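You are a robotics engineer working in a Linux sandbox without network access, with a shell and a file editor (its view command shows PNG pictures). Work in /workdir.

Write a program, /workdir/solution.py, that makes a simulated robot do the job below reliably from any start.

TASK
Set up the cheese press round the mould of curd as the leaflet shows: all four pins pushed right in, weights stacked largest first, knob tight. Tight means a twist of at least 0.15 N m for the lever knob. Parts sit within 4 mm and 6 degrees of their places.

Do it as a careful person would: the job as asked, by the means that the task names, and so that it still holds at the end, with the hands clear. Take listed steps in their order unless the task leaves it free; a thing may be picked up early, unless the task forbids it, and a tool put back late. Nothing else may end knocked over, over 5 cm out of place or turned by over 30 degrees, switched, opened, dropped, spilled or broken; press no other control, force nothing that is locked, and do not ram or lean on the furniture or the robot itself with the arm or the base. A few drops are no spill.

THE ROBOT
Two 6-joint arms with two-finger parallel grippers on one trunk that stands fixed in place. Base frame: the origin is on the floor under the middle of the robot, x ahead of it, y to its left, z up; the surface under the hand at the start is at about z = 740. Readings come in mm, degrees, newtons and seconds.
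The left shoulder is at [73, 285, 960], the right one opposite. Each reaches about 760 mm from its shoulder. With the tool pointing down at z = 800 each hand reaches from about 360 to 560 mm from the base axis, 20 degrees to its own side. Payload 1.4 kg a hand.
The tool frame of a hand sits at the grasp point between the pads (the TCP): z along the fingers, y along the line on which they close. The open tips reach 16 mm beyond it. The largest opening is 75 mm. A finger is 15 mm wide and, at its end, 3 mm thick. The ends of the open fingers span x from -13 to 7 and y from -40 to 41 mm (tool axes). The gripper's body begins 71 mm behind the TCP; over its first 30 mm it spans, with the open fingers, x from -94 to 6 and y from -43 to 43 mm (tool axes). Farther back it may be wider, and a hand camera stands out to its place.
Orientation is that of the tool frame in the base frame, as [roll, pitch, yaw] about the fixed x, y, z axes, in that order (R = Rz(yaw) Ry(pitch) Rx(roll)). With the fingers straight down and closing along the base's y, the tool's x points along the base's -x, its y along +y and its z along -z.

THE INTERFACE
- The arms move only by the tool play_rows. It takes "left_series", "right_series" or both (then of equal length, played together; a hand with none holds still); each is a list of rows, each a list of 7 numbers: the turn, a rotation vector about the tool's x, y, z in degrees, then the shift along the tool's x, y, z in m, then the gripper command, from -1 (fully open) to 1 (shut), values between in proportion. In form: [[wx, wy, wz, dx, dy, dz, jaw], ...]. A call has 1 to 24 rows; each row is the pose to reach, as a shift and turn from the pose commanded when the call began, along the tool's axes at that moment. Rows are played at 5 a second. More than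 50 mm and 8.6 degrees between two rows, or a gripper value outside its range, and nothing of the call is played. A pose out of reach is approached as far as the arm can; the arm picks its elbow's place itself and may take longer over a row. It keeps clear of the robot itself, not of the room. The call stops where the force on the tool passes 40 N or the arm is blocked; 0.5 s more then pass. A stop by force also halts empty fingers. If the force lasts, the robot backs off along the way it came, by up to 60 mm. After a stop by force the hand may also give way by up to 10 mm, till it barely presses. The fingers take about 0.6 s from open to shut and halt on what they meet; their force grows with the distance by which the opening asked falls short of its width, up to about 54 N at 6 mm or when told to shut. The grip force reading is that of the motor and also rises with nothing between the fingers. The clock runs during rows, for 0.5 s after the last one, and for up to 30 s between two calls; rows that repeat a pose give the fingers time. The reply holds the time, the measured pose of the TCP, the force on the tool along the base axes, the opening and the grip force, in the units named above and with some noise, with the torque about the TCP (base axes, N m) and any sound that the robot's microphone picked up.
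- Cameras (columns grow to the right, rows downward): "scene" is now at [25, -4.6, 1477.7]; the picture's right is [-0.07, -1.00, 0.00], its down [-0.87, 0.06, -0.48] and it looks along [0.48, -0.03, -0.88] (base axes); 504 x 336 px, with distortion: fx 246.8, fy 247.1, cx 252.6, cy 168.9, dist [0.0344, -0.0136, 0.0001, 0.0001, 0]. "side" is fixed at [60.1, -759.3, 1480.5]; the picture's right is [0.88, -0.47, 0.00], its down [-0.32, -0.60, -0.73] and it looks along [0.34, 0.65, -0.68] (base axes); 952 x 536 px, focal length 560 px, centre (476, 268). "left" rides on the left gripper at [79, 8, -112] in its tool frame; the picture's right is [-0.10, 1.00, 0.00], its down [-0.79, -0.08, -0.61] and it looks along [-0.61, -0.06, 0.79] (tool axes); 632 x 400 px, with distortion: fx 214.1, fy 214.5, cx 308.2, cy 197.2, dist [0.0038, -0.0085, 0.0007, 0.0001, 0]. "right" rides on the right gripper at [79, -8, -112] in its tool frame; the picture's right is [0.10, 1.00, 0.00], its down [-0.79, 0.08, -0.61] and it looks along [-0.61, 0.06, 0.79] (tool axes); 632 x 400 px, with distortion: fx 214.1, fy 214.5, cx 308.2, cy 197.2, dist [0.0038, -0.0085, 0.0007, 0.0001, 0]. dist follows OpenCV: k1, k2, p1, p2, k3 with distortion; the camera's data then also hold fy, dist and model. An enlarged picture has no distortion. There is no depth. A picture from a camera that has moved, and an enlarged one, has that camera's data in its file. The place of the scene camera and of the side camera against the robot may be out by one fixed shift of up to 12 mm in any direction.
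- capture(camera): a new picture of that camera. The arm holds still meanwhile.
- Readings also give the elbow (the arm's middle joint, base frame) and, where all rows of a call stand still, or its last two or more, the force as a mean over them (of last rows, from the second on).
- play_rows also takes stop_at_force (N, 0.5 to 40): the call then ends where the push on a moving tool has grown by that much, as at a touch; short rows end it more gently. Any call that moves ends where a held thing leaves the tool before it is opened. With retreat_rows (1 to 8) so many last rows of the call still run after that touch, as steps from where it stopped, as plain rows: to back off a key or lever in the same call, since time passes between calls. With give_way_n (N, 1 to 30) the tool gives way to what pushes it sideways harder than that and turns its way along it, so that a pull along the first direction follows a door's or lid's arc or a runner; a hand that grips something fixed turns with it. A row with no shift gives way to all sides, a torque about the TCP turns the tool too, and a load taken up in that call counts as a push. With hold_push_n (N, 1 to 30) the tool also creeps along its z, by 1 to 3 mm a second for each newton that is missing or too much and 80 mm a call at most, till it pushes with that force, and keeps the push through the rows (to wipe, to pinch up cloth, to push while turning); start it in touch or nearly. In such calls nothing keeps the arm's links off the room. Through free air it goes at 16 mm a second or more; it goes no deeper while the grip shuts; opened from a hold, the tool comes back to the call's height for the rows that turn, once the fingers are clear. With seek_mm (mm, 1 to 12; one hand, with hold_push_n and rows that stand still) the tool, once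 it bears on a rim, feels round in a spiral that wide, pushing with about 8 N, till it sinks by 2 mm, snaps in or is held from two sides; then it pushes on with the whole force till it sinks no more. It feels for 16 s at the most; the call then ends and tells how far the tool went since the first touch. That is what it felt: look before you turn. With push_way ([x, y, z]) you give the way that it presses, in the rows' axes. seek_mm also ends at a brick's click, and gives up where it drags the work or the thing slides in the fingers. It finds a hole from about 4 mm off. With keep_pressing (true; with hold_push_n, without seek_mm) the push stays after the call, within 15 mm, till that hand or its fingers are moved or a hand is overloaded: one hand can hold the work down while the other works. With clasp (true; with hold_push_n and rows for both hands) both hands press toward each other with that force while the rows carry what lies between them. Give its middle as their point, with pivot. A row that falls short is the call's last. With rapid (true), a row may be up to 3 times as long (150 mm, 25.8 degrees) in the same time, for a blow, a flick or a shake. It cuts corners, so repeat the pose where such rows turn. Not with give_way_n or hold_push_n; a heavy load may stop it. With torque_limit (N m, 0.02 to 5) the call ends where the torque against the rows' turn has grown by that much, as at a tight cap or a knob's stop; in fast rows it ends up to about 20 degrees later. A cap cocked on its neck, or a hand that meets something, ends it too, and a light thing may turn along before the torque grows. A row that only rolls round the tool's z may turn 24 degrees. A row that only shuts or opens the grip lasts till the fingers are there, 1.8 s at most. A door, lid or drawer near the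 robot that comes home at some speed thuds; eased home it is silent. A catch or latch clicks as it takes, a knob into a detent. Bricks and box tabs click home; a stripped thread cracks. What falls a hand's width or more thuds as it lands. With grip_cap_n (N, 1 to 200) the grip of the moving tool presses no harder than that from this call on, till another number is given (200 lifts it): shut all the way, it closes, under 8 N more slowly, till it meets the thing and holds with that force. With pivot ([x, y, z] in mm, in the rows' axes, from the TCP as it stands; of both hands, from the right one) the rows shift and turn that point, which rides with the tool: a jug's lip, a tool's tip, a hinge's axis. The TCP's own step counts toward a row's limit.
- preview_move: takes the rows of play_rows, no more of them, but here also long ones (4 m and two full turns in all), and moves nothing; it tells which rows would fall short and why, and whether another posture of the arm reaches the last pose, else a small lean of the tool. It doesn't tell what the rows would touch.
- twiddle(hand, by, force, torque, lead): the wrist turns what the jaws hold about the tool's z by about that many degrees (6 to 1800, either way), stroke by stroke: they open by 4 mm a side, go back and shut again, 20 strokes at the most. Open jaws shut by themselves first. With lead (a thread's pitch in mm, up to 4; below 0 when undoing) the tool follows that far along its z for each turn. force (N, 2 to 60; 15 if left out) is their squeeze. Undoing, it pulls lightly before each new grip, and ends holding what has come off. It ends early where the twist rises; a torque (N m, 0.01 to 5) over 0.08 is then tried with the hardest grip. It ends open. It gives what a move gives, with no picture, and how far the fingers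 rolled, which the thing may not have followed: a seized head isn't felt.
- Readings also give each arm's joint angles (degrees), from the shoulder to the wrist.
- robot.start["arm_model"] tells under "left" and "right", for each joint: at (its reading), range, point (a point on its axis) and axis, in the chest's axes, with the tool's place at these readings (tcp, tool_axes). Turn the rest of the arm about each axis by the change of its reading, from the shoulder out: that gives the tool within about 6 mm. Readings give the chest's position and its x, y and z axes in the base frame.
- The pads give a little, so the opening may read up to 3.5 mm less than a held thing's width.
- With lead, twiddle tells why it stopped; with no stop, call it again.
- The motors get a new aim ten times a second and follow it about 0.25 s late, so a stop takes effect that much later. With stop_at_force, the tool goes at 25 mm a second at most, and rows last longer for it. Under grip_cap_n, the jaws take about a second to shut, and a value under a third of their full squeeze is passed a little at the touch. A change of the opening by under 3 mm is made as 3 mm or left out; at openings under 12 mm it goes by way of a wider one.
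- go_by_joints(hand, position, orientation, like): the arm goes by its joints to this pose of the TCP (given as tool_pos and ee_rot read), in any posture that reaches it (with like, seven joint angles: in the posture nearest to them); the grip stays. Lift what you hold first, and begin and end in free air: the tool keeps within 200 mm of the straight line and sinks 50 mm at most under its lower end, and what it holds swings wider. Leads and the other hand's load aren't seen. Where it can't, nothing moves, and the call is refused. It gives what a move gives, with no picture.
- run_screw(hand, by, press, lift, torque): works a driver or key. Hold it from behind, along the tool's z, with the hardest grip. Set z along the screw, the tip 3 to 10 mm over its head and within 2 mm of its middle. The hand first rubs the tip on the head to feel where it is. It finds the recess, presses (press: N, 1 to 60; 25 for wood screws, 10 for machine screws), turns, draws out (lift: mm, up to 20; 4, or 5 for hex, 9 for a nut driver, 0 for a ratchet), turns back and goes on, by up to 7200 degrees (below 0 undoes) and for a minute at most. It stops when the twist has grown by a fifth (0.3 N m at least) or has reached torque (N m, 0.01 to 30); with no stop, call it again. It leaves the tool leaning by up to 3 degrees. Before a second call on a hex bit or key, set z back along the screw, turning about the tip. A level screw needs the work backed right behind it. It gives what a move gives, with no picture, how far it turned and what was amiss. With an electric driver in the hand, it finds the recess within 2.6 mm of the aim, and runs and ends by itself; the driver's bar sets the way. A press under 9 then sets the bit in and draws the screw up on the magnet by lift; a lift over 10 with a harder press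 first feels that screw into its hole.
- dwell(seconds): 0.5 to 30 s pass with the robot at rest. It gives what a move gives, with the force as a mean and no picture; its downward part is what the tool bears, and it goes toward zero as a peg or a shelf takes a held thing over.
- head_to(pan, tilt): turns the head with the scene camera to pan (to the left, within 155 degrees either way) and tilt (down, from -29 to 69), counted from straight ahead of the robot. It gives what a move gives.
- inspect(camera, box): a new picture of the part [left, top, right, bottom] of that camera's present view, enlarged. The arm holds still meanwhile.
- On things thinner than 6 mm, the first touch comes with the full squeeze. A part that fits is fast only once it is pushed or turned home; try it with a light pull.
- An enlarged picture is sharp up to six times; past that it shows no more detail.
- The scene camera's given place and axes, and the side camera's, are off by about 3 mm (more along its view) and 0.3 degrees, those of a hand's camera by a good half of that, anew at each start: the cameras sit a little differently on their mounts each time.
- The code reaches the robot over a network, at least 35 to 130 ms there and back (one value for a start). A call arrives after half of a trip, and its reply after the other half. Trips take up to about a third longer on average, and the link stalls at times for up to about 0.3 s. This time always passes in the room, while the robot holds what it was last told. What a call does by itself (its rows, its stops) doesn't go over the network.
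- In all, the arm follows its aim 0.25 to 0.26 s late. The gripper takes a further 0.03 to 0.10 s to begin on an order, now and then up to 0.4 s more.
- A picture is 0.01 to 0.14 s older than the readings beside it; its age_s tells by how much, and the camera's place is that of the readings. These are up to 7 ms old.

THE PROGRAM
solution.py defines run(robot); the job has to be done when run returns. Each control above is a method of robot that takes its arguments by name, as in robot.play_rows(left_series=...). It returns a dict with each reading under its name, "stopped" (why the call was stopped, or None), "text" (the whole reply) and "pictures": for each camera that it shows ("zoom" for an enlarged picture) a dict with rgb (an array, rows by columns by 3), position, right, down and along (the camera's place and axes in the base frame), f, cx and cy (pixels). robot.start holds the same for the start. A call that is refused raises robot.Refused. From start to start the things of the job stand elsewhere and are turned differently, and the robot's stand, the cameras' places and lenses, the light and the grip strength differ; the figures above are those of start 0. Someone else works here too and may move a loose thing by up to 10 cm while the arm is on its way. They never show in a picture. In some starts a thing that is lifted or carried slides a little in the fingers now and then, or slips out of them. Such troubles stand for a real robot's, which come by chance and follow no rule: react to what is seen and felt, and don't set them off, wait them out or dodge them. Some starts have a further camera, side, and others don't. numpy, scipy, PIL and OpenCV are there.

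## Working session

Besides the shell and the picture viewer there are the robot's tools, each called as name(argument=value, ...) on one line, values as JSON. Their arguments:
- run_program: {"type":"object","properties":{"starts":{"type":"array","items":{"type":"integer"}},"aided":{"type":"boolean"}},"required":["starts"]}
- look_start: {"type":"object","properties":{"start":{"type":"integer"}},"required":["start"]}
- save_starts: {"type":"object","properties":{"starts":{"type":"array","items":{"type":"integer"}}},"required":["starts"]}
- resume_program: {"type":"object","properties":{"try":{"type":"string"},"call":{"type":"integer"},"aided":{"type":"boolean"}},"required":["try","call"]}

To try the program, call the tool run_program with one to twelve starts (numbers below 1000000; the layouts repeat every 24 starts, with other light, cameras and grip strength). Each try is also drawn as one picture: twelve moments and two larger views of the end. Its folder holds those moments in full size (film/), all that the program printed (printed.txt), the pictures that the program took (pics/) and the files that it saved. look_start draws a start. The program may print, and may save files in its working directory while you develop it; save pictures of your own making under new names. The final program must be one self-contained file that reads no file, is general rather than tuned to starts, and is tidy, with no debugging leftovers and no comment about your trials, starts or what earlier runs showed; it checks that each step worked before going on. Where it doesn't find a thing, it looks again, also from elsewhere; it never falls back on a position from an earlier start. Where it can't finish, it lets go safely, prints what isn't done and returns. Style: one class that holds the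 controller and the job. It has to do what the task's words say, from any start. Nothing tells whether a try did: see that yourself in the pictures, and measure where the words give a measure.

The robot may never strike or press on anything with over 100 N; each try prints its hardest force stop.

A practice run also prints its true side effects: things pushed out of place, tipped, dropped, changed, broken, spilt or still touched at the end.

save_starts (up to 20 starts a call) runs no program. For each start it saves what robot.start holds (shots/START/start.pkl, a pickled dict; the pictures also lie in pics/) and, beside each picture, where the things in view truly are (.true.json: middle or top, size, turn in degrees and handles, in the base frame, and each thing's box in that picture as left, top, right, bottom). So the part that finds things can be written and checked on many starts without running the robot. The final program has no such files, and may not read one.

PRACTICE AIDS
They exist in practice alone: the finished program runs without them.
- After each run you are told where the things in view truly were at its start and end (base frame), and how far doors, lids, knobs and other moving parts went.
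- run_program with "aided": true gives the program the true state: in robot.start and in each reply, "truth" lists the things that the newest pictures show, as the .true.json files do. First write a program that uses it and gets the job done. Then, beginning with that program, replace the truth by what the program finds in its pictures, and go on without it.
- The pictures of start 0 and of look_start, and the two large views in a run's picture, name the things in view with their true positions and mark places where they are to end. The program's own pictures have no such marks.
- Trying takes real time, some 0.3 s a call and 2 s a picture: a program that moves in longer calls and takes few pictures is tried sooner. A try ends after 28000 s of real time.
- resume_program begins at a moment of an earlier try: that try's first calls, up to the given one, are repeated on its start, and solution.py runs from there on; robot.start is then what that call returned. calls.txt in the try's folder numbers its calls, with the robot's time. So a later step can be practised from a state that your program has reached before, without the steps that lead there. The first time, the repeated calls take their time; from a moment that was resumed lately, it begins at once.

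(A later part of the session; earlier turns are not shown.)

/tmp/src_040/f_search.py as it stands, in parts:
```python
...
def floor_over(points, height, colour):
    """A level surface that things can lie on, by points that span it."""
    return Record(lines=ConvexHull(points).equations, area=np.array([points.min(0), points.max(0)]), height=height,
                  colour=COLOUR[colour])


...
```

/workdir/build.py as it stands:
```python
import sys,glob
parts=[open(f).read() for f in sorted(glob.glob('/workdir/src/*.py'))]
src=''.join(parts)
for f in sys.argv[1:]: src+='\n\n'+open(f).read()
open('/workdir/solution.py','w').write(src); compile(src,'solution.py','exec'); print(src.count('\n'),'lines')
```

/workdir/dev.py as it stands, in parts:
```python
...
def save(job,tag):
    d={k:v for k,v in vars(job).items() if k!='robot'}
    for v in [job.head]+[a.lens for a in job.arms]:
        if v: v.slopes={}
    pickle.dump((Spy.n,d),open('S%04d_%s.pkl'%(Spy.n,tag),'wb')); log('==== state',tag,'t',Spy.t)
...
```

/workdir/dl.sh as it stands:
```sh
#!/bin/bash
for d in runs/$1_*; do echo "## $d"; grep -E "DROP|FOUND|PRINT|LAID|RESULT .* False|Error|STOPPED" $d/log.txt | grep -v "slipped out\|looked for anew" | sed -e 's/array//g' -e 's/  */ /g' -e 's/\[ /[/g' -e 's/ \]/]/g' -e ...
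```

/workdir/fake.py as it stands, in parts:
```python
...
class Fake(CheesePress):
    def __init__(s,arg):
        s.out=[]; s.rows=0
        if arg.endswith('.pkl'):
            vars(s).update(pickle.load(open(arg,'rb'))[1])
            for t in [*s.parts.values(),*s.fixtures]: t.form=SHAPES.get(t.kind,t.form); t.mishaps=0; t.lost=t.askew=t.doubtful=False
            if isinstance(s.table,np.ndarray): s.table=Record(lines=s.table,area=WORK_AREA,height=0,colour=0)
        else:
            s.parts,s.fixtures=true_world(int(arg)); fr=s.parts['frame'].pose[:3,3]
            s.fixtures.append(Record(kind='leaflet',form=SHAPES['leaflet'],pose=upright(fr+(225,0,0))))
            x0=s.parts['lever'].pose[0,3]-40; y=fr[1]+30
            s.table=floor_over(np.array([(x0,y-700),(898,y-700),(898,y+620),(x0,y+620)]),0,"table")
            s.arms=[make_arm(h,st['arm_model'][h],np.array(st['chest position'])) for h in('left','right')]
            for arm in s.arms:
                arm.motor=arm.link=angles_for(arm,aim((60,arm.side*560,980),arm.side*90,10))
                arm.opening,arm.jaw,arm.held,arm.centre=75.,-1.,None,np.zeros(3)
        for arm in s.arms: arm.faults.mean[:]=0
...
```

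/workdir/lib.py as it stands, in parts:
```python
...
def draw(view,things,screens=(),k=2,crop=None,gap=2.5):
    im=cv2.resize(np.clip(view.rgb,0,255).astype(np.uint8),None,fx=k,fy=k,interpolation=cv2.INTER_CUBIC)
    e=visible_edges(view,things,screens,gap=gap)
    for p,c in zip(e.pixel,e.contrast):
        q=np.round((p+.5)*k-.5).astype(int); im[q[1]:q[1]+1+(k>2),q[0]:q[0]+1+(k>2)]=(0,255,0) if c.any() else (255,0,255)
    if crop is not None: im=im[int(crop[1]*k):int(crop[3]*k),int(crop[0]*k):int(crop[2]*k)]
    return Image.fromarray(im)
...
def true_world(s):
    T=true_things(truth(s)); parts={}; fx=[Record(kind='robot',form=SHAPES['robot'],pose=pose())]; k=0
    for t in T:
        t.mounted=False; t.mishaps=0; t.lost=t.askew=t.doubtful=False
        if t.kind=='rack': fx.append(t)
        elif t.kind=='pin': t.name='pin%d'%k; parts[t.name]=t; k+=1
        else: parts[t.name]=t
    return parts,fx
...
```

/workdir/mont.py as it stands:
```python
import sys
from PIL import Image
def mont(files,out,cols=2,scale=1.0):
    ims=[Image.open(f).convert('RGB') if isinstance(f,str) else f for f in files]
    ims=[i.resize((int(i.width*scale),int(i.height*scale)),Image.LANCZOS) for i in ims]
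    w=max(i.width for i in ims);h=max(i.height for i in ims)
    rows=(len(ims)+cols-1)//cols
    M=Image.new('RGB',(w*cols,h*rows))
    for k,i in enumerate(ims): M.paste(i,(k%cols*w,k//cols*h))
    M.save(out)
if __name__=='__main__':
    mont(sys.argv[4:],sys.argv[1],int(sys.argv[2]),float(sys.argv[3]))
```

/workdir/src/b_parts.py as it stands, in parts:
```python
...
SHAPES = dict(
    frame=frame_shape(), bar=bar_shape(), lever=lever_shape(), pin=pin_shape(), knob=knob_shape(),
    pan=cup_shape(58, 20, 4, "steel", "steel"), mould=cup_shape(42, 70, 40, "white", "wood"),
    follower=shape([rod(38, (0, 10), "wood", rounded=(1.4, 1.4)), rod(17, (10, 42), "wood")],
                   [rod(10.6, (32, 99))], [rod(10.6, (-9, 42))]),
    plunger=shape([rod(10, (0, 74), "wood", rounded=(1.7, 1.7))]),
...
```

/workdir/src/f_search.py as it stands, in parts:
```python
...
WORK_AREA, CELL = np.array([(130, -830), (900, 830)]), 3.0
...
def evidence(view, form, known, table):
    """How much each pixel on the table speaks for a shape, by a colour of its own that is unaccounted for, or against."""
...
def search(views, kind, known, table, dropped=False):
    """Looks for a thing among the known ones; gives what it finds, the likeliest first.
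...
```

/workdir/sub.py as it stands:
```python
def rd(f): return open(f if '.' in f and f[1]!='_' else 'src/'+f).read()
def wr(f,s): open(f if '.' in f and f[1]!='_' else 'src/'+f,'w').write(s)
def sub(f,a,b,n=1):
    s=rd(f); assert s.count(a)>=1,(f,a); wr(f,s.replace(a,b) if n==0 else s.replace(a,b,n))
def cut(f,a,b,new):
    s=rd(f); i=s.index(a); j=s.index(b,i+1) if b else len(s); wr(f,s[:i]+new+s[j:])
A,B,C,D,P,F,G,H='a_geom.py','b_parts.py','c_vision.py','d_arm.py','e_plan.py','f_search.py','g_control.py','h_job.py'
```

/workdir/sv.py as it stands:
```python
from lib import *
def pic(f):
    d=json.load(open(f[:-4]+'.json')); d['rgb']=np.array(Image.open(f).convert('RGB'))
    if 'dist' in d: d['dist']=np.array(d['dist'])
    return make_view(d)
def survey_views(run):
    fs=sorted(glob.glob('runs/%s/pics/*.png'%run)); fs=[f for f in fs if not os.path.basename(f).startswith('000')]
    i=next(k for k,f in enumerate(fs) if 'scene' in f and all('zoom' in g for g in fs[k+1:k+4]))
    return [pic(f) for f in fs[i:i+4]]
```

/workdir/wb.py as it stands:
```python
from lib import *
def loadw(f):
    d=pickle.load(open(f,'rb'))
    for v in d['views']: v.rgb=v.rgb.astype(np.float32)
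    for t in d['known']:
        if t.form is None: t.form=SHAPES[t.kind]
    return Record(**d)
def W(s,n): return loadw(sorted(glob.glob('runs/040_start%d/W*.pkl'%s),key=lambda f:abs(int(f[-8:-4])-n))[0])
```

```bash
cd /workdir && python - <<'E'
from sub import *
sub('fake.py',"t.lost=t.askew=t.doubtful=False","t.lost=t.askew=False; t.refuted=[]")
sub('fake.py',"            if isinstance(s.table,np.ndarray): s.table=Record(lines=s.table,area=WORK_AREA,height=0,colour=0)\n","            s.table=getattr(s.table,'lines',s.table)\n")
sub('fake.py','floor_over(np.array([(x0,y-700),(898,y-700),(898,y+620),(x0,y+620)]),0,"table")','ConvexHull(np.array([(x0,y-700),(898,y-700),(898,y+620),(x0,y+620)])).equations')
sub('lib.py',"t.lost=t.askew=t.doubtful=False","t.lost=t.askew=False; t.refuted=[]")
E
export OMP_NUM_THREADS=1; (python t39.py 0 5 > o1.txt 2>&1 &) ; python fake.py 1 6; sleep 60; cat o1.txt
```

```text
1 bar:R20/4.3 >(300,-570,59) fram:R50/9.5 >(475,-59,-158) pan:L30/1.0 moul:R30/1.1 foll:L35/1.7 bar:R35/2.4 pin0:R5/4.1 >(450,-240,-29) pin0:L50/2.4 pin1:R0/3.8 >(330,90,-29) pin1:L20/1.7 plun:R35/1.2 leve:L15/5.4 >(360,120,-149) leve:R30/3.6 pin2:R0/4.9 >(390,60,-29) pin2:L45/2.4 pin3:R-10/4.8 >(330,30,-29) pin3:L20/2.2 blac:R30/1.3 red:R45/2.1 gree:R30/1.5 yell:R30/1.6 knob:R30/1.0 stroke r16/40 | 27s cpu, 812s sim
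6 bar:R15/4.6 >(390,-570,59) fram:R50/9.7 >(490,-90,-166) fram:L50/2.4 >(489,-90,-119) pan:L35/1.2 moul:L35/1.4 foll:L40/1.3 bar:R35/2.7 pin0:R15/2.7 >(390,30,0) pin0:L30/1.2 pin1:R15/2.8 >(450,-390,29) pin1:R25/1.3 plun:L45/1.9 leve:R30/4.0 pin2:R15/3.0 >(300,-210,-59) pin2:L30/1.4 pin3:R10/3.1 >(360,-510,0) pin3:R25/1.6 blac:R30/1.3 red:R35/1.6 gree:R30/1.5 yell:R30/1.6 knob:R40/1.2 stroke r16/40 | 24s cpu, 753s sim
25: fr128/93 le 49/29(664,-11,-2) le121/82 ba128/84 fu110/41 pa111/ 0 mo131/27 fo135/ 0 bl119/ 0 re143/ 0 gr143/ 0 ye136/ 0 pl134/ 0 kn122/ 0 st [] 14s
31: fr109/77 le 41/ 0(671,192,-9) le106/72 ba117/78 fu102/45 pa 70/29 mo105/52 fo135/ 0 bl120/ 0 re147/ 0 gr141/ 0 ye132/ 0 pl131/ 0 kn117/ 0 st [] 13s
51: fr118/89 le 41/31(709,-54,4) le114/80 ba127/86 fu113/28 pa 88/ 0 mo127/30 fo133/ 0 bl128/ 0 re147/ 0 gr136/ 0 ye137/ 0 pl135/ 0 kn124/ 0 st [] 11s
63: fr114/81 le 35/24(745,-125,7) le124/88 ba129/77 fu108/29 pa 92/ 0 mo125/22 fo131/ 0 bl113/ 0 re146/ 0 gr139/ 0 ye132/ 0 pl130/ 0 kn117/ 0 st [] 11s
12: fr104/84 le 39/38(669,-184,4) le108/76 ba120/76 fu108/65 pa102/ 0 mo121/44 fo135/ 0 bl127/ 0 re147/ 0 gr144/ 0 ye138/ 0 pl137/ 0 kn122/ 0 st [] 12s
7: fr106/82 le 41/29(655,192,-11) le102/73 ba115/82 fu104/47 pa 78/24 mo115/52 fo132/34 bl117/ 0 re146/ 0 gr139/ 0 ye125/ 0 pl128/ 0 kn120/41 st [] 12s
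102: fr116/86 le 36/29(717,-83,4) le113/84 ba122/84 fu106/64 pa 84/ 0 mo124/20 fo131/ 0 bl120/ 0 re147/ 0 gr141/ 0 ye124/ 0 pl133/ 0 kn113/ 0 st [] 11s
107: fr118/91 le 49/32(647,147,-1) le116/78 ba128/85 fu118/36 pa101/ 0 mo129/36 fo137/ 0 bl119/ 0 re138/ 0 gr135/ 0 ye138/ 0 pl130/ 0 kn124/ 0 st [] 12s
```

```bash
cd /workdir && python build.py dev.py d8.py
```

```text
2255 lines
```

run_program(starts=[0,2,3,4,5,7,8,9], aided=true)

```text
start 0: the program ran to its end; ended at 552 s after 287 calls; force stops 0; side effects: cheese mould was dropped, not set down; cheese weight yellow was dropped, not set down; cheese lever was dropped, not set down; picture: runs/042_start0/film.png
truly, at the start (base frame, mm): press frame middle [471.0, -17.0, 850.0], turned -89.0 degrees; whey pan middle [515.0, 291.0, 750.0], turned -121.0 degrees; cheese mould middle [308.0, 165.0, 775.0], turned 63.0 degrees; follower disc middle [348.0, 341.0, 761.0], turned 83.0 degrees; guide bar middle [337.0, -82.0, 749.0], turned -93.0 degrees; plunger rod middle [274.0, 372.0, 777.0], turned -44.0 degrees; press lever middle [236.0, -82.0, 781.0], turned -100.0 degrees; steel pin middle [281.0, -327.0, 749.0], turned -88.0 degrees; steel pin middle [283.0, -369.0, 749.0], turned -88.0 degrees; steel pin middle [285.0, -410.0, 749.0], turned -88.0 degrees; steel pin middle [286.0, -452.0, 749.0], turned -88.0 degrees; black weight middle [399.0, -308.0, 746.0], turned -76.0 degrees; red weight middle [552.0, -390.0, 746.0], turned -73.0 degrees; green weight middle [561.0, -304.0, 746.0], turned -122.0 degrees; yellow weight middle [394.0, -385.0, 746.0], turned -98.0 degrees; lever knob middle [381.0, -446.0, 754.0], turned -92.0 degrees
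truly, at the end (base frame, mm): press frame middle [471.0, -17.0, 850.0], turned -89.0 degrees; whey pan middle [515.0, 240.0, 750.0], turned -118.0 degrees; cheese mould middle [364.0, 209.0, 775.0], turned 64.0 degrees; follower disc middle [348.0, 341.0, 761.0], turned 83.0 degrees; guide bar middle [337.0, -82.0, 749.0], turned -93.0 degrees; plunger rod middle [274.0, 372.0, 777.0], turned -44.0 degrees; press lever middle [574.0, 420.0, 781.0], turned 180.0 degrees; steel pin middle [560.0, -54.0, 746.0], turned -43.0 degrees; steel pin middle [283.0, -369.0, 749.0], turned -88.0 degrees; steel pin middle [285.0, -410.0, 749.0], turned -88.0 degrees; steel pin middle [286.0, -452.0, 749.0], turned -88.0 degrees; black weight middle [399.0, -308.0, 746.0], turned -76.0 degrees; red weight middle [552.0, -390.0, 746.0], turned -73.0 degrees; green weight middle [561.0, -304.0, 746.0], turned -122.0 degrees; yellow weight middle [458.0, -475.0, 746.0], turned 83.0 degrees; lever knob middle [488.0, -267.0, 754.0], turned 60.0 degrees

start 2: the program ran to its end; ended at 550 s after 294 calls; force stops 0; side effects: cheese weight green was dropped, not set down; cheese lever was dropped, not set down; cheese weight red was dropped, not set down; picture: runs/042_start2/film.png
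truly, at the start (base frame, mm): press frame middle [556.0, -8.0, 850.0], turned -102.0 degrees; whey pan middle [342.0, 382.0, 750.0], turned 170.0 degrees; cheese mould middle [391.0, 150.0, 775.0], turned 93.0 degrees; follower disc middle [541.0, 296.0, 761.0], turned 158.0 degrees; guide bar middle [389.0, -38.0, 749.0], turned -94.0 degrees; plunger rod middle [385.0, 269.0, 777.0], turned 77.0 degrees; press lever middle [294.0, -63.0, 781.0], turned -83.0 degrees; steel pin middle [321.0, -317.0, 749.0], turned -101.0 degrees; steel pin middle [312.0, -358.0, 749.0], turned -101.0 degrees; steel pin middle [305.0, -398.0, 749.0], turned -101.0 degrees; steel pin middle [297.0, -439.0, 749.0], turned -101.0 degrees; black weight middle [442.0, -324.0, 746.0], turned -74.0 degrees; red weight middle [518.0, -361.0, 746.0], turned -86.0 degrees; green weight middle [549.0, -256.0, 746.0], turned -118.0 degrees; yellow weight middle [466.0, -432.0, 746.0], turned -124.0 degrees; lever knob middle [588.0, -592.0, 754.0], turned -17.0 degrees
truly, at the end (base frame, mm): press frame middle [556.0, -8.0, 850.0], turned -102.0 degrees; whey pan middle [489.0, 447.0, 750.0], turned 79.0 degrees; cheese mould middle [391.0, 150.0, 775.0], turned 93.0 degrees; follower disc middle [541.0, 296.0, 761.0], turned 158.0 degrees; guide bar middle [389.0, -38.0, 749.0], turned -94.0 degrees; plunger rod middle [458.0, 268.0, 777.0], turned -146.0 degrees; press lever middle [491.0, -240.0, 781.0], turned -180.0 degrees; steel pin middle [321.0, -317.0, 749.0], turned -101.0 degrees; steel pin middle [312.0, -358.0, 749.0], turned -101.0 degrees; steel pin middle [305.0, -398.0, 749.0], turned -101.0 degrees; steel pin middle [297.0, -439.0, 749.0], turned -101.0 degrees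; black weight middle [442.0, -324.0, 746.0], turned -74.0 degrees; red weight middle [551.0, -480.0, 746.0], turned -40.0 degrees; green weight middle [548.0, -360.0, 746.0], turned -115.0 degrees; yellow weight middle [466.0, -432.0, 746.0], turned -124.0 degrees; lever knob middle [539.0, -97.0, 785.0], turned 64.0 degrees

start 3: the program ran to its end; ended at 549 s after 292 calls; force stops 0; side effects: none; picture: runs/042_start3/film.png
truly, at the start (base frame, mm): press frame middle [547.0, -60.0, 850.0], turned -82.0 degrees; whey pan middle [596.0, 197.0, 750.0], turned -107.0 degrees; cheese mould middle [378.0, 184.0, 775.0], turned -175.0 degrees; follower disc middle [388.0, 434.0, 761.0], turned -111.0 degrees; guide bar middle [369.0, -55.0, 749.0], turned -107.0 degrees; plunger rod middle [509.0, 329.0, 777.0], turned 95.0 degrees; press lever middle [277.0, -75.0, 781.0], turned -92.0 degrees; steel pin middle [311.0, -341.0, 749.0], turned -79.0 degrees; steel pin middle [319.0, -382.0, 749.0], turned -79.0 degrees; steel pin middle [327.0, -422.0, 749.0], turned -79.0 degrees; steel pin middle [334.0, -463.0, 749.0], turned -79.0 degrees; black weight middle [465.0, -286.0, 746.0], turned 109.0 degrees; red weight middle [552.0, -453.0, 746.0], turned 131.0 degrees; green weight middle [587.0, -308.0, 746.0], turned -94.0 degrees; yellow weight middle [529.0, -371.0, 746.0], turned -105.0 degrees; lever knob middle [426.0, -511.0, 754.0], turned 42.0 degrees
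truly, at the end (base frame, mm): press frame middle [547.0, -60.0, 850.0], turned -82.0 degrees; whey pan middle [596.0, 197.0, 750.0], turned -107.0 degrees; cheese mould middle [391.0, 151.0, 775.0], turned -177.0 degrees; follower disc middle [388.0, 434.0, 761.0], turned -111.0 degrees; guide bar middle [363.0, -58.0, 749.0], turned -90.0 degrees; plunger rod middle [417.0, 330.0, 777.0], turned -75.0 degrees; press lever middle [602.0, 391.0, 781.0], turned -31.0 degrees; steel pin middle [311.0, -339.0, 749.0], turned -79.0 degrees; steel pin middle [319.0, -380.0, 749.0], turned -79.0 degrees; steel pin middle [327.0, -420.0, 749.0], turned -80.0 degrees; steel pin middle [418.0, -387.0, 746.0], turned -120.0 degrees; black weight middle [465.0, -286.0, 746.0], turned 109.0 degrees; red weight middle [552.0, -453.0, 746.0], turned 131.0 degrees; green weight middle [587.0, -308.0, 746.0], turned -94.0 degrees; yellow weight middle [529.0, -371.0, 746.0], turned -105.0 degrees; lever knob middle [614.0, -234.0, 755.0], turned -133.0 degrees

start 4: the program ran to its end; ended at 406 s after 213 calls; force stops 0; side effects: cheese guide was dropped, not set down; cheese weight yellow was dropped, not set down; cheese lever was dropped, not set down; cheese weight black was dropped, not set down; picture: runs/042_start4/film.png
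truly, at the start (base frame, mm): press frame middle [540.0, -98.0, 850.0], turned -89.0 degrees; whey pan middle [540.0, 158.0, 750.0], turned -62.0 degrees; cheese mould middle [386.0, 228.0, 775.0], turned -121.0 degrees; follower disc middle [616.0, 310.0, 761.0], turned 24.0 degrees; guide bar middle [396.0, -35.0, 749.0], turned -91.0 degrees; plunger rod middle [378.0, 363.0, 777.0], turned 77.0 degrees; press lever middle [310.0, -56.0, 781.0], turned -90.0 degrees; steel pin middle [372.0, -307.0, 749.0], turned -90.0 degrees; steel pin middle [372.0, -349.0, 749.0], turned -90.0 degrees; steel pin middle [372.0, -389.0, 749.0], turned -90.0 degrees; steel pin middle [372.0, -431.0, 749.0], turned -90.0 degrees; black weight middle [463.0, -360.0, 746.0], turned -84.0 degrees; red weight middle [673.0, -430.0, 746.0], turned -151.0 degrees; green weight middle [566.0, -417.0, 746.0], turned -95.0 degrees; yellow weight middle [541.0, -491.0, 746.0], turned -92.0 degrees; lever knob middle [663.0, -503.0, 754.0], turned -129.0 degrees
truly, at the end (base frame, mm): press frame middle [540.0, -98.0, 850.0], turned -89.0 degrees; whey pan middle [542.0, 158.0, 750.0], turned -62.0 degrees; cheese mould middle [386.0, 228.0, 775.0], turned -121.0 degrees; follower disc middle [616.0, 310.0, 761.0], turned 24.0 degrees; guide bar middle [507.0, 361.0, 749.0], turned 90.0 degrees; plunger rod middle [378.0, 363.0, 777.0], turned 77.0 degrees; press lever middle [476.0, -23.0, 777.0], turned -86.0 degrees; steel pin middle [676.0, -206.0, 746.0], turned -171.0 degrees; steel pin middle [372.0, -349.0, 749.0], turned -90.0 degrees; steel pin middle [372.0, -389.0, 749.0], turned -90.0 degrees; steel pin middle [372.0, -431.0, 749.0], turned -90.0 degrees; black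 weight middle [540.0, -328.0, 746.0], turned -84.0 degrees; red weight middle [391.0, -568.0, 746.0], turned 164.0 degrees; green weight middle [566.0, -417.0, 746.0], turned -95.0 degrees; yellow weight middle [453.0, -509.0, 746.0], turned -93.0 degrees; lever knob middle [663.0, -503.0, 754.0], turned -129.0 degrees

start 5: the program ran to its end; ended at 447 s after 235 calls; force stops 0; side effects: cheese weight red was dropped, not set down; cheese lever was dropped, not set down; cheese follower was dropped, not set down; picture: runs/042_start5/film.png
truly, at the start (base frame, mm): press frame middle [510.0, -20.0, 850.0], turned -90.0 degrees; whey pan middle [544.0, 220.0, 750.0], turned -1.0 degrees; cheese mould middle [355.0, 270.0, 775.0], turned -67.0 degrees; follower disc middle [523.0, 423.0, 761.0], turned 15.0 degrees; guide bar middle [359.0, -41.0, 749.0], turned -87.0 degrees; plunger rod middle [438.0, 360.0, 777.0], turned -101.0 degrees; press lever middle [286.0, -68.0, 781.0], turned -93.0 degrees; steel pin middle [373.0, -235.0, 749.0], turned -96.0 degrees; steel pin middle [369.0, -277.0, 749.0], turned -96.0 degrees; steel pin middle [365.0, -317.0, 749.0], turned -96.0 degrees; steel pin middle [361.0, -359.0, 749.0], turned -96.0 degrees; black weight middle [552.0, -231.0, 746.0], turned -87.0 degrees; red weight middle [732.0, -263.0, 746.0], turned -146.0 degrees; green weight middle [707.0, -178.0, 746.0], turned 32.0 degrees; yellow weight middle [471.0, -261.0, 746.0], turned -174.0 degrees; lever knob middle [574.0, -431.0, 754.0], turned 31.0 degrees
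truly, at the end (base frame, mm): press frame middle [510.0, -20.0, 850.0], turned -90.0 degrees; whey pan middle [544.0, 220.0, 750.0], turned -1.0 degrees; cheese mould middle [355.0, 270.0, 775.0], turned -67.0 degrees; follower disc middle [456.0, 453.0, 761.0], turned 16.0 degrees; guide bar middle [359.0, -41.0, 749.0], turned -87.0 degrees; plunger rod middle [438.0, 360.0, 777.0], turned -101.0 degrees; press lever middle [606.0, -502.0, 781.0], turned 91.0 degrees; steel pin middle [540.0, -134.0, 776.0], turned -60.0 degrees; steel pin middle [369.0, -277.0, 749.0], turned -96.0 degrees; steel pin middle [365.0, -318.0, 749.0], turned -96.0 degrees; steel pin middle [520.0, -362.0, 746.0], turned -149.0 degrees; black weight middle [552.0, -231.0, 746.0], turned -87.0 degrees; red weight middle [494.0, -480.0, 746.0], turned 121.0 degrees; green weight middle [707.0, -178.0, 746.0], turned 32.0 degrees; yellow weight middle [470.0, -260.0, 746.0], turned -173.0 degrees; lever knob middle [543.0, -104.0, 784.0], turned -124.0 degrees

start 7: the program ran to its end; ended at 662 s after 332 calls; force stops 0; side effects: cheese pan was dropped, not set down; cheese weight black was dropped, not set down; cheese mould was dropped, not set down; picture: runs/042_start7/film.png
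truly, at the start (base frame, mm): press frame middle [484.0, 235.0, 850.0], turned -90.0 degrees; whey pan middle [618.0, 490.0, 750.0], turned -6.0 degrees; cheese mould middle [358.0, 507.0, 775.0], turned 5.0 degrees; follower disc middle [445.0, 633.0, 761.0], turned -11.0 degrees; guide bar middle [353.0, 221.0, 749.0], turned -88.0 degrees; plunger rod middle [371.0, 423.0, 777.0], turned -168.0 degrees; press lever middle [236.0, 273.0, 781.0], turned -93.0 degrees; steel pin middle [295.0, -2.0, 749.0], turned -82.0 degrees; steel pin middle [301.0, -44.0, 749.0], turned -82.0 degrees; steel pin middle [307.0, -84.0, 749.0], turned -82.0 degrees; steel pin middle [313.0, -126.0, 749.0], turned -82.0 degrees; black weight middle [395.0, 27.0, 746.0], turned -86.0 degrees; red weight middle [551.0, -142.0, 746.0], turned 95.0 degrees; green weight middle [501.0, 29.0, 746.0], turned 57.0 degrees; yellow weight middle [466.0, -140.0, 746.0], turned -107.0 degrees; lever knob middle [573.0, -216.0, 754.0], turned 82.0 degrees
truly, at the end (base frame, mm): press frame middle [484.0, 235.0, 850.0], turned -90.0 degrees; whey pan middle [538.0, 535.0, 750.0], turned 36.0 degrees; cheese mould middle [388.0, 506.0, 775.0], turned 8.0 degrees; follower disc middle [445.0, 633.0, 761.0], turned -11.0 degrees; guide bar middle [331.0, 204.0, 749.0], turned 90.0 degrees; plunger rod middle [446.0, -213.0, 777.0], turned -50.0 degrees; press lever middle [329.0, 626.0, 781.0], turned 60.0 degrees; steel pin middle [295.0, -3.0, 749.0], turned -82.0 degrees; steel pin middle [301.0, -44.0, 749.0], turned -82.0 degrees; steel pin middle [306.0, -85.0, 749.0], turned -82.0 degrees; steel pin middle [311.0, -127.0, 750.0], turned -86.0 degrees; black weight middle [420.0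, -34.0, 746.0], turned -97.0 degrees; red weight middle [551.0, -142.0, 746.0], turned 95.0 degrees; green weight middle [501.0, 29.0, 746.0], turned 57.0 degrees; yellow weight middle [466.0, -140.0, 746.0], turned -107.0 degrees; lever knob middle [573.0, -216.0, 754.0], turned 82.0 degrees

start 8: the program ran to its end; ended at 509 s after 258 calls; force stops 0; side effects: none; picture: runs/042_start8/film.png
truly, at the start (base frame, mm): press frame middle [510.0, 180.0, 850.0], turned -90.0 degrees; whey pan middle [656.0, 453.0, 750.0], turned -22.0 degrees; cheese mould middle [476.0, 517.0, 775.0], turned -92.0 degrees; follower disc middle [346.0, 614.0, 761.0], turned -38.0 degrees; guide bar middle [369.0, 254.0, 749.0], turned -86.0 degrees; plunger rod middle [470.0, 406.0, 777.0], turned -125.0 degrees; press lever middle [291.0, 281.0, 781.0], turned -87.0 degrees; steel pin middle [298.0, -29.0, 749.0], turned -89.0 degrees; steel pin middle [299.0, -71.0, 749.0], turned -89.0 degrees; steel pin middle [299.0, -111.0, 749.0], turned -89.0 degrees; steel pin middle [300.0, -153.0, 749.0], turned -89.0 degrees; black weight middle [442.0, -70.0, 746.0], turned -93.0 degrees; red weight middle [652.0, -201.0, 746.0], turned -33.0 degrees; green weight middle [584.0, -37.0, 746.0], turned 105.0 degrees; yellow weight middle [547.0, -106.0, 746.0], turned -158.0 degrees; lever knob middle [562.0, -233.0, 754.0], turned -59.0 degrees
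truly, at the end (base frame, mm): press frame middle [511.0, 180.0, 850.0], turned -90.0 degrees; whey pan middle [329.0, 99.0, 750.0], turned 26.0 degrees; cheese mould middle [476.0, 517.0, 775.0], turned -92.0 degrees; follower disc middle [346.0, 614.0, 761.0], turned -38.0 degrees; guide bar middle [450.0, -262.0, 749.0], turned -120.0 degrees; plunger rod middle [470.0, 406.0, 777.0], turned -125.0 degrees; press lever middle [545.0, 693.0, 756.0], turned 148.0 degrees; steel pin middle [298.0, -30.0, 749.0], turned -89.0 degrees; steel pin middle [299.0, -72.0, 749.0], turned -89.0 degrees; steel pin middle [299.0, -113.0, 749.0], turned -89.0 degrees; steel pin middle [387.0, -173.0, 746.0], turned 35.0 degrees; black weight middle [419.0, -52.0, 746.0], turned -93.0 degrees; red weight middle [652.0, -201.0, 746.0], turned -33.0 degrees; green weight middle [331.0, -233.0, 746.0], turned 151.0 degrees; yellow weight middle [547.0, -106.0, 746.0], turned -158.0 degrees; lever knob middle [562.0, -233.0, 754.0], turned -59.0 degrees

start 9: the program ran to its end; ended at 624 s after 332 calls; force stops 0; side effects: cheese mould was dropped, not set down; cheese lever was dropped, not set down; cheese weight green was dropped, not set down; cheese weight black was dropped, not set down; picture: runs/042_start9/film.png
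truly, at the start (base frame, mm): press frame middle [492.0, -40.0, 850.0], turned -96.0 degrees; whey pan middle [521.0, 284.0, 750.0], turned -11.0 degrees; cheese mould middle [301.0, 206.0, 775.0], turned -103.0 degrees; follower disc middle [479.0, 436.0, 761.0], turned 97.0 degrees; guide bar middle [350.0, -26.0, 749.0], turned -95.0 degrees; plunger rod middle [220.0, 319.0, 777.0], turned -75.0 degrees; press lever middle [251.0, -40.0, 781.0], turned -91.0 degrees; steel pin middle [254.0, -321.0, 749.0], turned -89.0 degrees; steel pin middle [255.0, -363.0, 749.0], turned -89.0 degrees; steel pin middle [255.0, -404.0, 749.0], turned -89.0 degrees; steel pin middle [256.0, -446.0, 749.0], turned -89.0 degrees; black weight middle [439.0, -261.0, 746.0], turned -178.0 degrees; red weight middle [521.0, -379.0, 746.0], turned 10.0 degrees; green weight middle [543.0, -299.0, 746.0], turned 7.0 degrees; yellow weight middle [391.0, -440.0, 746.0], turned -82.0 degrees; lever knob middle [594.0, -510.0, 754.0], turned 92.0 degrees
truly, at the end (base frame, mm): press frame middle [492.0, -40.0, 850.0], turned -96.0 degrees; whey pan middle [523.0, 284.0, 750.0], turned -11.0 degrees; cheese mould middle [397.0, -334.0, 775.0], turned 69.0 degrees; follower disc middle [484.0, 415.0, 761.0], turned 96.0 degrees; guide bar middle [350.0, -26.0, 749.0], turned -95.0 degrees; plunger rod middle [394.0, 207.0, 777.0], turned -25.0 degrees; press lever middle [395.0, 415.0, 781.0], turned 90.0 degrees; steel pin middle [254.0, -321.0, 749.0], turned -89.0 degrees; steel pin middle [255.0, -363.0, 749.0], turned -89.0 degrees; steel pin middle [255.0, -404.0, 749.0], turned -89.0 degrees; steel pin middle [256.0, -446.0, 749.0], turned -89.0 degrees; black weight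 middle [485.0, -484.0, 746.0], turned 47.0 degrees; red weight middle [521.0, -379.0, 746.0], turned 10.0 degrees; green weight middle [514.0, -273.0, 746.0], turned -85.0 degrees; yellow weight middle [391.0, -440.0, 746.0], turned -82.0 degrees; lever knob middle [594.0, -510.0, 754.0], turned 92.0 degrees
```

```bash
cd /workdir; W=170 ./dl.sh 042 | grep -v "LAID" | head -150
```

```text
## runs/042_start0
18 DROP lever h 126 tilt 20 base 0 [508.8 456.8 908.9]
29 FOUND lever [506. 394.9 756.] [-0.3 -1. 0.] TRUE [([498, 358, 756], 90)]
52 FOUND lever [566.1 447.2 740.] [0. 0. 1.] TRUE [([567, 448, 781], 0)]
79 DROP knob h 199 tilt -45 base 0 [489.9 -358. 962.5]
90 FOUND knob [294.3 -271. 749.1] [0.9 0.1 0.3] TRUE [([314, -269, 754], 69)]
112 FOUND knob [601.6 -449.4 740.] [0. 0. 1.] TRUE [([606, -447, 754], 0)]
140 DROP pan h 118 tilt 7 base 0 [507.3 270.9 868.]
152 FOUND pan [504.1 266.7 740.] [0. 0. 1.] TRUE [([506, 268, 750], 0)]
179 DROP pin3 h 200 tilt -41 base 1 [507.2 -119.1 998.6]
196 FOUND pin3 [672.8 110.9 746.6] [0. 0.1 1.] TRUE [([560, -54, 746], 86), ([283, -369, 749], 90), ([285, -410, 749], 90), ([286, -452, 749], 90)]
196  no plan. @persist/step
198  no plan. @persist/step
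200  no plan. @persist/step
200 RESULT pin3 False
211 DROP yellow h 188 tilt -16 base 1 [454.4 -138.4 963.7]
222 FOUND yellow [455.4 -135.9 770.] [0. 0. 1.] TRUE [([459, -136, 776], 0)]
250 DROP mould h 155 tilt 12 base 0 [359.2 209.9 929.7]
263 FOUND mould [361.8 216.8 740.] [0. 0. 1.] TRUE [([364, 217, 775], 0)]
## runs/042_start2
16 DROP knob h 214 tilt 4 base 1 [560.4 -122.1 1000.8]
57 FOUND knob [542.3 -102. 785.7] [-0.9 0.4 -0.] TRUE [([539, -97, 785], 90)]
57  the knob can't be stood up. @persist/step/set_upright
59  the knob can't be stood up. @persist/step/set_upright
60  the knob can't be stood up. @persist/step/set_upright
60 RESULT knob False
66  the red is not where it was. @persist/step/take/grip
75 FOUND red [562.2 -440.4 740.] [0. 0. 1.] TRUE [([571, -442, 746], 0)]
84 DROP red h 217 tilt -13 base 0 [545. -420.6 970.4]
95 FOUND red [544.9 -420.4 740.] [0. 0. 1.] TRUE [([553, -422, 746], 0)]
120 DROP green h 168 tilt -8 base 0 [513. -359.6 918.4]
131 FOUND green [513.7 -359.3 740.] [0. 0. 1.] TRUE [([523, -361, 746], 0)]
158 DROP pan h 126 tilt -36 base 0 [488.4 448.7 880.1]
171 FOUND pan [517.4 422.4 740.] [0. 0. 1.] TRUE [([527, 420, 750], 0)]
198 DROP lever h 140 tilt -32 base 0 [480.5 -246.4 922.4]
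209 FOUND lever [475.1 -218. 740.] [0. 0. 1.] TRUE [([484, -220, 781], 0)]
235 DROP plunger h 165 tilt -21 base 0 [428.1 338.7 945.4]
246 FOUND plunger [425.9 338. 750.] [-0.7 -0.7 0.] TRUE [([408, 308, 750], 90)]
271 FOUND plunger [273. 271.7 740.] [0. 0. 1.] TRUE [([281, 268, 777], 0)]
## runs/042_start3
17 DROP lever h 178 tilt 1 base 0 [479. 391. 958.4]
28 FOUND lever [489.3 387.4 740.] [0. 0. 1.] TRUE [([490, 389, 781], 0)]
54 DROP pin0 h 166 tilt -27 base 1 [450. -420.4 926.3]
65 FOUND pin0 [443. -407.3 746.6] [-0. 0.1 1.] TRUE [([311, -339, 749], 90), ([319, -380, 749], 90), ([327, -420, 749], 90), ([441, -405, 746], 86)]
93 DROP mould h 123 tilt -18 base 0 [450.5 180.4 897.2]
105 FOUND mould [449.7 234.7 740.] [0. 0. 1.] TRUE [([450, 236, 775], 0)]
130 DROP plunger h 135 tilt 13 base 0 [471.9 271.3 911.]
141 FOUND plunger [541.1 265.6 750.] [-1. 0.1 0.] TRUE [([505, 270, 750], 90)]
152 STOPPED stopped in row 10 (left hand): the held thing left the tool
161 FOUND plunger [425.9 249.8 750.] [-1. 0.1 0.] TRUE [([390, 255, 750], 90)]
184 FOUND plunger [270. 421.1 740.] [0. 0. 1.] TRUE [([271, 422, 777], 180)]
214 DROP knob h 171 tilt -15 base 1 [524.7 -189.4 956.6]
225 FOUND knob [625.1 -245.4 755.8] [-0.7 0.7 -0.] TRUE [([614, -234, 755], 90)]
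225  the knob can't be stood up. @persist/step/set_upright
225  the knob can't be stood up. @persist/step/set_upright
225  the knob can't be stood up. @persist/step/set_upright
225 RESULT knob False
235 DROP bar h 62 tilt 10 base 0 [333.6 -29.4 811.8]
247 FOUND bar [336.6 -30.7 740.] [0. 0. 1.] TRUE [([337, -29, 749], 0)]
257 STOPPED stopped in row 4 (left hand): the held thing left the tool
267 FOUND bar [340.9 -29.5 740.] [0. 0. 1.] TRUE [([341, -27, 749], 0)]
## runs/042_start4
16 DROP pin3 h 189 tilt -42 base 1 [546.2 -213.4 993.2]
29 FOUND pin3 [695.9 -46.2 746.6] [0. 0.1 1.] TRUE [([676, -206, 746], 86), ([372, -349, 749], 90), ([372, -389, 749], 90), ([372, -431, 749], 90)]
29  no plan. @persist/step
29  no plan. @persist/step
29  no plan. @persist/step
29 RESULT pin3 False
39 DROP red h 84 tilt 7 base 0 [478.3 -571.2 832.7]
50 FOUND red [480.4 -573.7 740.] [0. 0. 1.] TRUE [([480, -572, 746], 0)]
77 DROP black h 125 tilt -43 base 0 [488.8 -329.7 880.3]
88 FOUND black [579. -331. 740.] [0. 0. 1.] TRUE [([578, -330, 746], 0)]
114 DROP bar h 203 tilt 3 base 0 [388.1 -87.1 954.9]
126 FOUND bar [415. -88.9 740.] [0. 0. 1.] TRUE [([414, -89, 749], 0)]
154 DROP yellow h 180 tilt -27 base 0 [483.4 -514.6 933.2]
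165 FOUND yellow [499. -525.9 740.] [0. 0. 1.] TRUE [([500, -526, 746], 0)]
192 DROP lever h 199 tilt -11 base 0 [326.6 -29.9 984.]
208 FOUND lever [533.3 -10.8 756.] [-1. -0.2 0.] TRUE [([476, -23, 777], 150)]
208  the lever can't be stood up. @persist/step/set_upright
208  the lever can't be stood up. @persist/step/set_upright
208  the lever can't be stood up. @persist/step/set_upright
208 RESULT lever False
## runs/042_start5
17 DROP lever h 149 tilt -14 base 0 [481.5 -394.5 929.3]
28 FOUND lever [414.3 -315.2 766.5] [-0.7 0.8 0.] TRUE [([399, -286, 762], 91)]
52 FOUND lever [488.6 -535.3 756.] [1. -0. 0.] TRUE [([540, -536, 756], 90)]
74 FOUND lever [595. -502.4 740.] [0. 0. 1.] TRUE [([606, -502, 781], 0)]
74  no plan. @persist/step
74  no plan. @persist/step
74  no plan. @persist/step
74 RESULT lever False
85 DROP red h 203 tilt -42 base 1 [469.8 -152.4 997.1]
96 FOUND red [505.2 -139.5 770.1] [0. 0. 1.] TRUE [([516, -140, 776], 0)]
124 DROP pin3 h 158 tilt -18 base 1 [505.6 -149.6 943.5]
138 FOUND pin3 [671.7 265.8 746.6] [0. 0.1 1.] TRUE [([540, -134, 776], 86), ([369, -277, 749], 90), ([365, -318, 749], 90), ([360, -360, 749], 90)]
138  no plan. @persist/step
138  no plan. @persist/step
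138  no plan. @persist/step
138 RESULT pin3 False
147 DROP pin0 h 108 tilt 15 base 0 [507.9 -356.7 848.]
164 FOUND pin0 [532.9 -132.3 775.1] [-0.1 -0.1 1.] TRUE [([540, -134, 776], 86), ([369, -277, 749], 90), ([365, -318, 749], 90), ([520, -362, 746], 86)]
164  no plan. @persist/step
166  no plan. @persist/step
168  no plan. @persist/step
168 RESULT pin0 False
180 DROP knob h 141 tilt -8 base 1 [483.6 -134.4 933.4]
193 FOUND knob [532.7 -103.1 799.] [-0. -0. -1.] TRUE [([543, -104, 784], 180)]
193  the knob can't be stood up. @persist/step/set_upright
193  the knob can't be stood up. @persist/step/set_upright
193  the knob can't be stood up. @persist/step/set_upright
193 RESULT knob False
202 DROP follower h 217 tilt -18 base 0 [455.6 451.6 982.9]
213 FOUND follower [456.4 457.9 740.] [0. 0. 1.] TRUE [([467, 457, 761], 0)]
## runs/042_start7
17 DROP mould h 188 tilt -16 base 0 [359.7 539. 962.4]
29 FOUND mould [360.3 544.1 740.] [0. 0. 1.] TRUE [([359, 539, 775], 0)]
57 DROP pan h 169 tilt -12 base 0 [544.8 541.2 923.1]
69 FOUND pan [548.7 539.6 740.] [0. 0. 1.] TRUE [([548, 535, 750], 0)]
96 DROP bar h 103 tilt 17 base 0 [333.6 687.3 851.3]
107 FOUND bar [312.8 689.4 765.] [1. -0.1 0.] TRUE [([321, 684, 765], 90)]
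132 FOUND bar [392.2 -234.4 740.] [0. 0. 1.] TRUE [([390, -239, 749], 180)]
161 STOPPED stopped in row 16 (left hand): the arm was blocked
161  the left arm was stopped in row 16 (left hand): the arm was blocked
162 STOPPED None ['left hand out of reach, approached as far as the arm can: row 7 (row 7: joint 4 at its end (1 is at the shoulder); short by 3.0 mm and 0.0 degrees)', "
163  the left arm fell short. @persist/free_hands/put_aside/withdraw/back_off/slide/drive/play/play
205 DROP black h 134 tilt 2 base 0 [508.5 -59.7 880.5]
217 FOUND black [504.9 -58.3 740.] [0. 0. 1.] TRUE [([503, -63, 746], 0)]
246 STOPPED stopped in row 18 (left hand): the held thing left the tool
255 FOUND plunger [262.7 376.7 750.] [0.9 0.4 0.] TRUE [([295, 386, 750], 90)]
279 FOUND plunger [246.4 150. 750.] [0.5 -0.9 0.] TRUE [([263, 114, 750], 90)]
307 FOUND plunger [262.6 -220.4 740.1] [-0. 0. 1.] TRUE [([261, -225, 777], 180)]
## runs/042_start8
18 DROP lever h 61 tilt 7 base 0 [506.9 627.6 841.6]
29 FOUND lever [523.1 650.8 756.] [0.5 0.8 0.] TRUE [([545, 693, 756], 90)]
29  the lever can't be stood up. @persist/step/set_upright
29  the lever can't be stood up. @persist/step/set_upright
29  the lever can't be stood up. @persist/step/set_upright
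29 RESULT lever False
39 DROP bar h 166 tilt 4 base 0 [327. 149.3 915.5]
51 FOUND bar [295.1 148.4 740.] [0. 0. 1.] TRUE [([294, 155, 749], 0)]
83 DROP pin0 h 156 tilt -34 base 1 [479.3 52.2 917.5]
95 FOUND pin0 [483.4 52.3 775.1] [-0.1 -0. 1.] TRUE [([298, -30, 749], 90), ([299, -72, 749], 90), ([299, -113, 749], 90), ([481, 57, 776], 86)]
104  the pin is not where it was. @persist/step/take/grip
114 FOUND pin0 [467.6 -57.6 746.6] [-0.1 0.1 1.] TRUE [([298, -30, 749], 90), ([299, -72, 749], 90), ([299, -113, 749], 90), ([468, -52, 746], 86)]
141 DROP pan h 78 tilt 39 base 0 [325.9 468.3 821.9]
153 FOUND pan [317.5 435.1 740.] [0. 0. 1.] TRUE [([316, 442, 750], 0)]
181 DROP green h 61 tilt -23 base 0 [334.1 -237.7 810.8]
193 FOUND green [337.7 -233.5 740.] [0. 0. 1.] TRUE [([337, -227, 746], 0)]
222 DROP black h 122 tilt -39 base 1 [500.9 29.8 911.6]
233 FOUND black [505.4 26.6 770.] [0. 0. 1.] TRUE [([504, 33, 776], 0)]
```

```bash
cd /workdir && cat t43.py; for s in 0 4 5; do grep -A12 "FIND pin" runs/042_start$s/log.txt | grep -E "searched|FOUND" | cut -c1-170 | head -14; done; grep -A45 "FIND knob" runs/042_start2/log.txt | grep -E "searched|FOUND" | cut -c1-150
```

```text
from wb import *
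ims=[]
for s,n in eval(sys.argv[1]):
    w=W(s,n); form=SHAPES[w.kind]; table=w.floors[0].lines; vs=w.views[:4]
    r=search(vs,w.kind,w.known,table,True)
    T=[(t['centre'],t['tilt']) for t in w.truth if NAMES[t['name']]==w.kind and (w.kind!='pin' or not any(k.kind=='pin' and np.linalg.norm(k.pose[:3,3]-t['centre'])<20 for k in w.known))]
    print(s,n,T,[(int(100*x.score),int(100*x.support),*carry(x.pose,form.centre).astype(int).tolist(),int(angle_between(x.pose[:3,2],Z))) for x in r[:5]])
    if not r: continue
    c=carry(r[0].pose,form.centre); v=max(vs,key=lambda v:(in_view(v,c),v.focal[0])); px=np.clip(project(v,c)[0].astype(int),50,v.size-50)
    ims.append(np.array(draw(v,[r[0]],w.known,3,np.r_[px-50,px+50])))
Image.fromarray(np.hstack(ims)).save('v/a.png')
[189 533]   searched pin 4 [(68, 674, 111, 746, 4), (65, 673, 110, 746, 4), (65, 668, 110, 750, 4)]
[190 536]   searched pin 1 [(73, 709, 142, 746, 4), (65, 699, 142, 746, 4), (64, 707, 141, 746, 2)]
[191 537]   searched pin 1 [(74, 708, 142, 746, 4), (70, 708, 141, 749, 9), (67, 756, 146, 746, 4)]
[192 539]   searched pin 1 [(66, 713, 142, 746, 4), (64, 698, 142, 746, 4), (63, 707, 141, 748, 7)]
[194 546]   searched pin 1 [(69, 670, 111, 746, 4), (63, 670, 112, 746, 4), (59, 670, 112, 747, 1)]
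[195 549]   searched pin 1 [(68, 703, 139, 756, 22), (60, 704, 137, 746, 4), (58, 713, 137, 746, 4)]
[196 551]   searched pin 1 [(84, 672, 110, 746, 4), (74, 672, 110, 746, 4), (60, 712, 137, 746, 4)]
[196 551] FOUND pin3 [672.8 110.9 746.6] [0.  0.1 1. ] TRUE [([560.0, -54.0, 746.0], 86), ([283.0, -369.0, 749.0], 90), ([285.0, -410.0, 749.0], 90), ([286.0, -452.0, 749
[26 86]   searched pin 4 [(75, 734, -282, 746, 4), (66, 697, -89, 746, 4), (63, 734, -282, 746, 3)]
[27 89]   searched pin 1 [(69, 732, -282, 746, 4), (64, 784, -295, 746, 4), (61, 724, -280, 749, 2)]
[28 92]   searched pin 1 [(89, 695, -46, 746, 4), (87, 695, -45, 746, 4), (80, 699, -158, 746, 4)]
[29 95]   searched pin 1 [(76, 732, -281, 746, 4), (70, 730, -282, 747, 6), (68, 737, -283, 746, 4)]
[29 95] FOUND pin3 [695.9 -46.2 746.6] [0.  0.1 1. ] TRUE [([676.0, -206.0, 746.0], 86), ([372.0, -349.0, 749.0], 90), ([372.0, -389.0, 749.0], 90), ([372.0, -431.0, 749.
[134 392]   searched pin 4 [(87, 670, 265, 746, 4), (84, 669, 216, 746, 4), (79, 670, 265, 746, 3)]
[135 394]   searched pin 1 [(82, 671, 265, 746, 4), (81, 672, 259, 746, 4), (71, 671, 265, 746, 4)]
[136 396]   searched pin 1 [(85, 671, 265, 746, 4), (72, 671, 265, 746, 3), (68, 673, 261, 746, 4)]
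[137 398]   searched pin 1 [(52, 529, -133, 775, 4), (49, 525, -133, 778, 10), (41, 533, -129, 776, 7)]
[138 400]   searched pin 1 [(46, 670, 214, 746, 4), (38, 670, 214, 747, 1), (28, 662, 25, 746, 4)]
[138 400] FOUND pin3 [671.7 265.8 746.6] [0.  0.1 1. ] TRUE [([540.0, -134.0, 776.0], 86), ([369.0, -277.0, 749.0], 90), ([365.0, -318.0, 749.0], 90), ([360.0, -360.0, 74
[157 444]   searched pin 4 [(81, 669, 185, 746, 4), (75, 670, 190, 746, 4), (68, 669, 188, 746, 3)]
[158 447]   searched pin 1 [(53, 670, 109, 746, 4), (40, 670, 111, 746, 4), (31, 663, 75, 746, 4)]
[159 449]   searched pin 1 [(56, 528, -133, 775, 4), (47, 534, -129, 775, 4), (45, 522, -134, 780, 14)]
[160 451]   searched pin 1 [(33, 663, 74, 746, 4), (26, 661, 72, 746, 4), (24, 683, 105, 746, 4)]
[161 453]   searched pin 1 [(62, 529, -133, 775, 4), (60, 528, -133, 776, 6), (42, 533, -129, 775, 4)]
[163 460]   searched pin 1 [(68, 538, -139, 775, 4), (61, 537, -138, 775, 2), (35, 530, -142, 775, 4)]
[164 462]   searched pin 1 [(70, 532, -132, 775, 4), (61, 532, -131, 775, 3), (57, 530, -134, 775, 4)]
[164 462] FOUND pin0 [ 532.9 -132.3  775.1] [-0.1 -0.1  1. ] TRUE [([540.0, -134.0, 776.0], 86), ([369.0, -277.0, 749.0], 90), ([365.0, -318.0, 749.0], 90), ([520.0, -362
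[26 84]   searched knob 4 [(57, 529, -95, 785, 89), (57, 530, -95, 784, 80), (55, 552, -102, 754, 179)]
[27 90]   searched knob 1 [(57, 529, -95, 785, 90), (54, 529, -95, 785, 90), (52, 553, -102, 754, 179)]
[29 97]   searched knob 1 [(44, 532, -98, 784, 80), (41, 529, -96, 785, 82), (31, 528, -99, 784, 78)]
[30 102]   searched knob 1 [(35, 529, -95, 785, 91), (30, 529, -94, 785, 91), (30, 574, -120, 754, 80)]
[32 108]   searched knob 1 [(15, 269, 375, 754, 80), (12, 269, 384, 754, 80), (2, 269, 384, 754, 80)]
[33 110]   searched knob 1 []
[35 116]   searched knob 1 [(45, 288, -284, 754, 0), (43, 289, -286, 754, 0), (43, 296, -260, 754, 0)]
[36 120]   searched knob 1 [(27, 302, -211, 783, 0), (24, 297, -284, 754, 0), (23, 296, -305, 754, 179)]
[37 124]   searched knob 1 [(31, 296, -284, 759, 160), (30, 298, -284, 754, 0), (23, 296, -292, 759, 179)]
[39 133]   searched knob 1 [(46, 532, -96, 784, 80), (43, 531, -95, 784, 78), (22, 533, -96, 784, 179)]
[40 139]   searched knob 1 [(57, 529, -95, 785, 91), (51, 530, -95, 785, 87), (41, 529, -95, 784, 80)]
[41 142]   searched knob 1 [(50, 530, -95, 785, 87), (49, 529, -95, 785, 91), (38, 575, -105, 754, 80)]
[45 157]   searched knob 1 [(36, 532, -97, 784, 76), (35, 534, -97, 784, 80), (30, 534, -97, 784, 80)]
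[46 162]   searched knob 1 [(63, 529, -95, 785, 91), (59, 529, -95, 785, 90), (35, 531, -95, 784, 80)]
[47 167]   searched knob 1 [(59, 529, -95, 785, 91), (56, 529, -95, 785, 91), (36, 560, -99, 754, 80)]
[49 175]   searched knob 1 [(51, 528, -87, 785, 80), (48, 529, -98, 784, 0), (45, 529, -96, 784, 0)]
[50 180]   searched knob 1 [(45, 564, -49, 754, 0), (44, 528, -96, 785, 88), (39, 524, -98, 784, 0)]
[51 185]   searched knob 1 [(44, 529, -95, 785, 85), (44, 563, -49, 754, 0), (43, 529, -95, 785, 85)]
[53 192]   searched knob 1 [(53, 525, -91, 784, 0), (53, 529, -86, 787, 80), (47, 531, -90, 784, 80)]
[54 196]   searched knob 1 [(58, 530, -95, 785, 88), (53, 530, -96, 785, 88), (46, 532, -89, 787, 80)]
[56 206]   searched knob 1 [(28, 379, 115, 754, 80), (26, 368, 112, 754, 0), (21, 371, 122, 754, 80)]
[57 208]   searched knob 1 []
[57 208] FOUND knob [ 542.3 -102.   785.7] [-0.9  0.4 -0. ] TRUE [([539.0, -97.0, 785.0], 90)]
```

```bash
cd /workdir && sed -i "s#runs/040_start%d#runs/'+os.environ.get('R','042')+'_start%d#; s#glob.glob('runs/'+os.environ.get('R','042')+'_start%d/W\*.pkl'%s)#glob.glob('runs/%s_start%d/W*.pkl'%(os.environ.get('R','042'),s))#" wb.py && tail -1 wb.py && cat > t44.py <<'E'
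from wb import *
ims=[]
for s,n in eval(sys.argv[1]):
    w=W(s,n); form=SHAPES[w.kind]; table=w.floors[0].lines; vs=w.views[:4]
    r=search(vs,w.kind,w.known,table,True); v=vs[-1]
    e=evidence(v,form,w.known,table)
    a=np.array(draw(v,[r[0]]+[t for t in w.known if t.kind=='leaflet'],[],1,gap=6)); b=cv2.cvtColor(np.uint8(127+127*np.clip(e,-1,1)),cv2.COLOR_GRAY2RGB)
    ims.append(np.vstack([cv2.resize(a,(450,300)),cv2.resize(b,(450,300))]))
Image.fromarray(np.hstack(ims)).save('v/a.png')
E
OMP_NUM_THREADS=1 python t44.py "[(0,196),(4,28),(5,136),(5,137)]"
```

```text
def W(s,n): return loadw(sorted(glob.glob('runs/%s_start%d/W*.pkl'%(os.environ.get('R','042'),s)),key=lambda f:abs(int(f[-8:-4])-n))[0])
```

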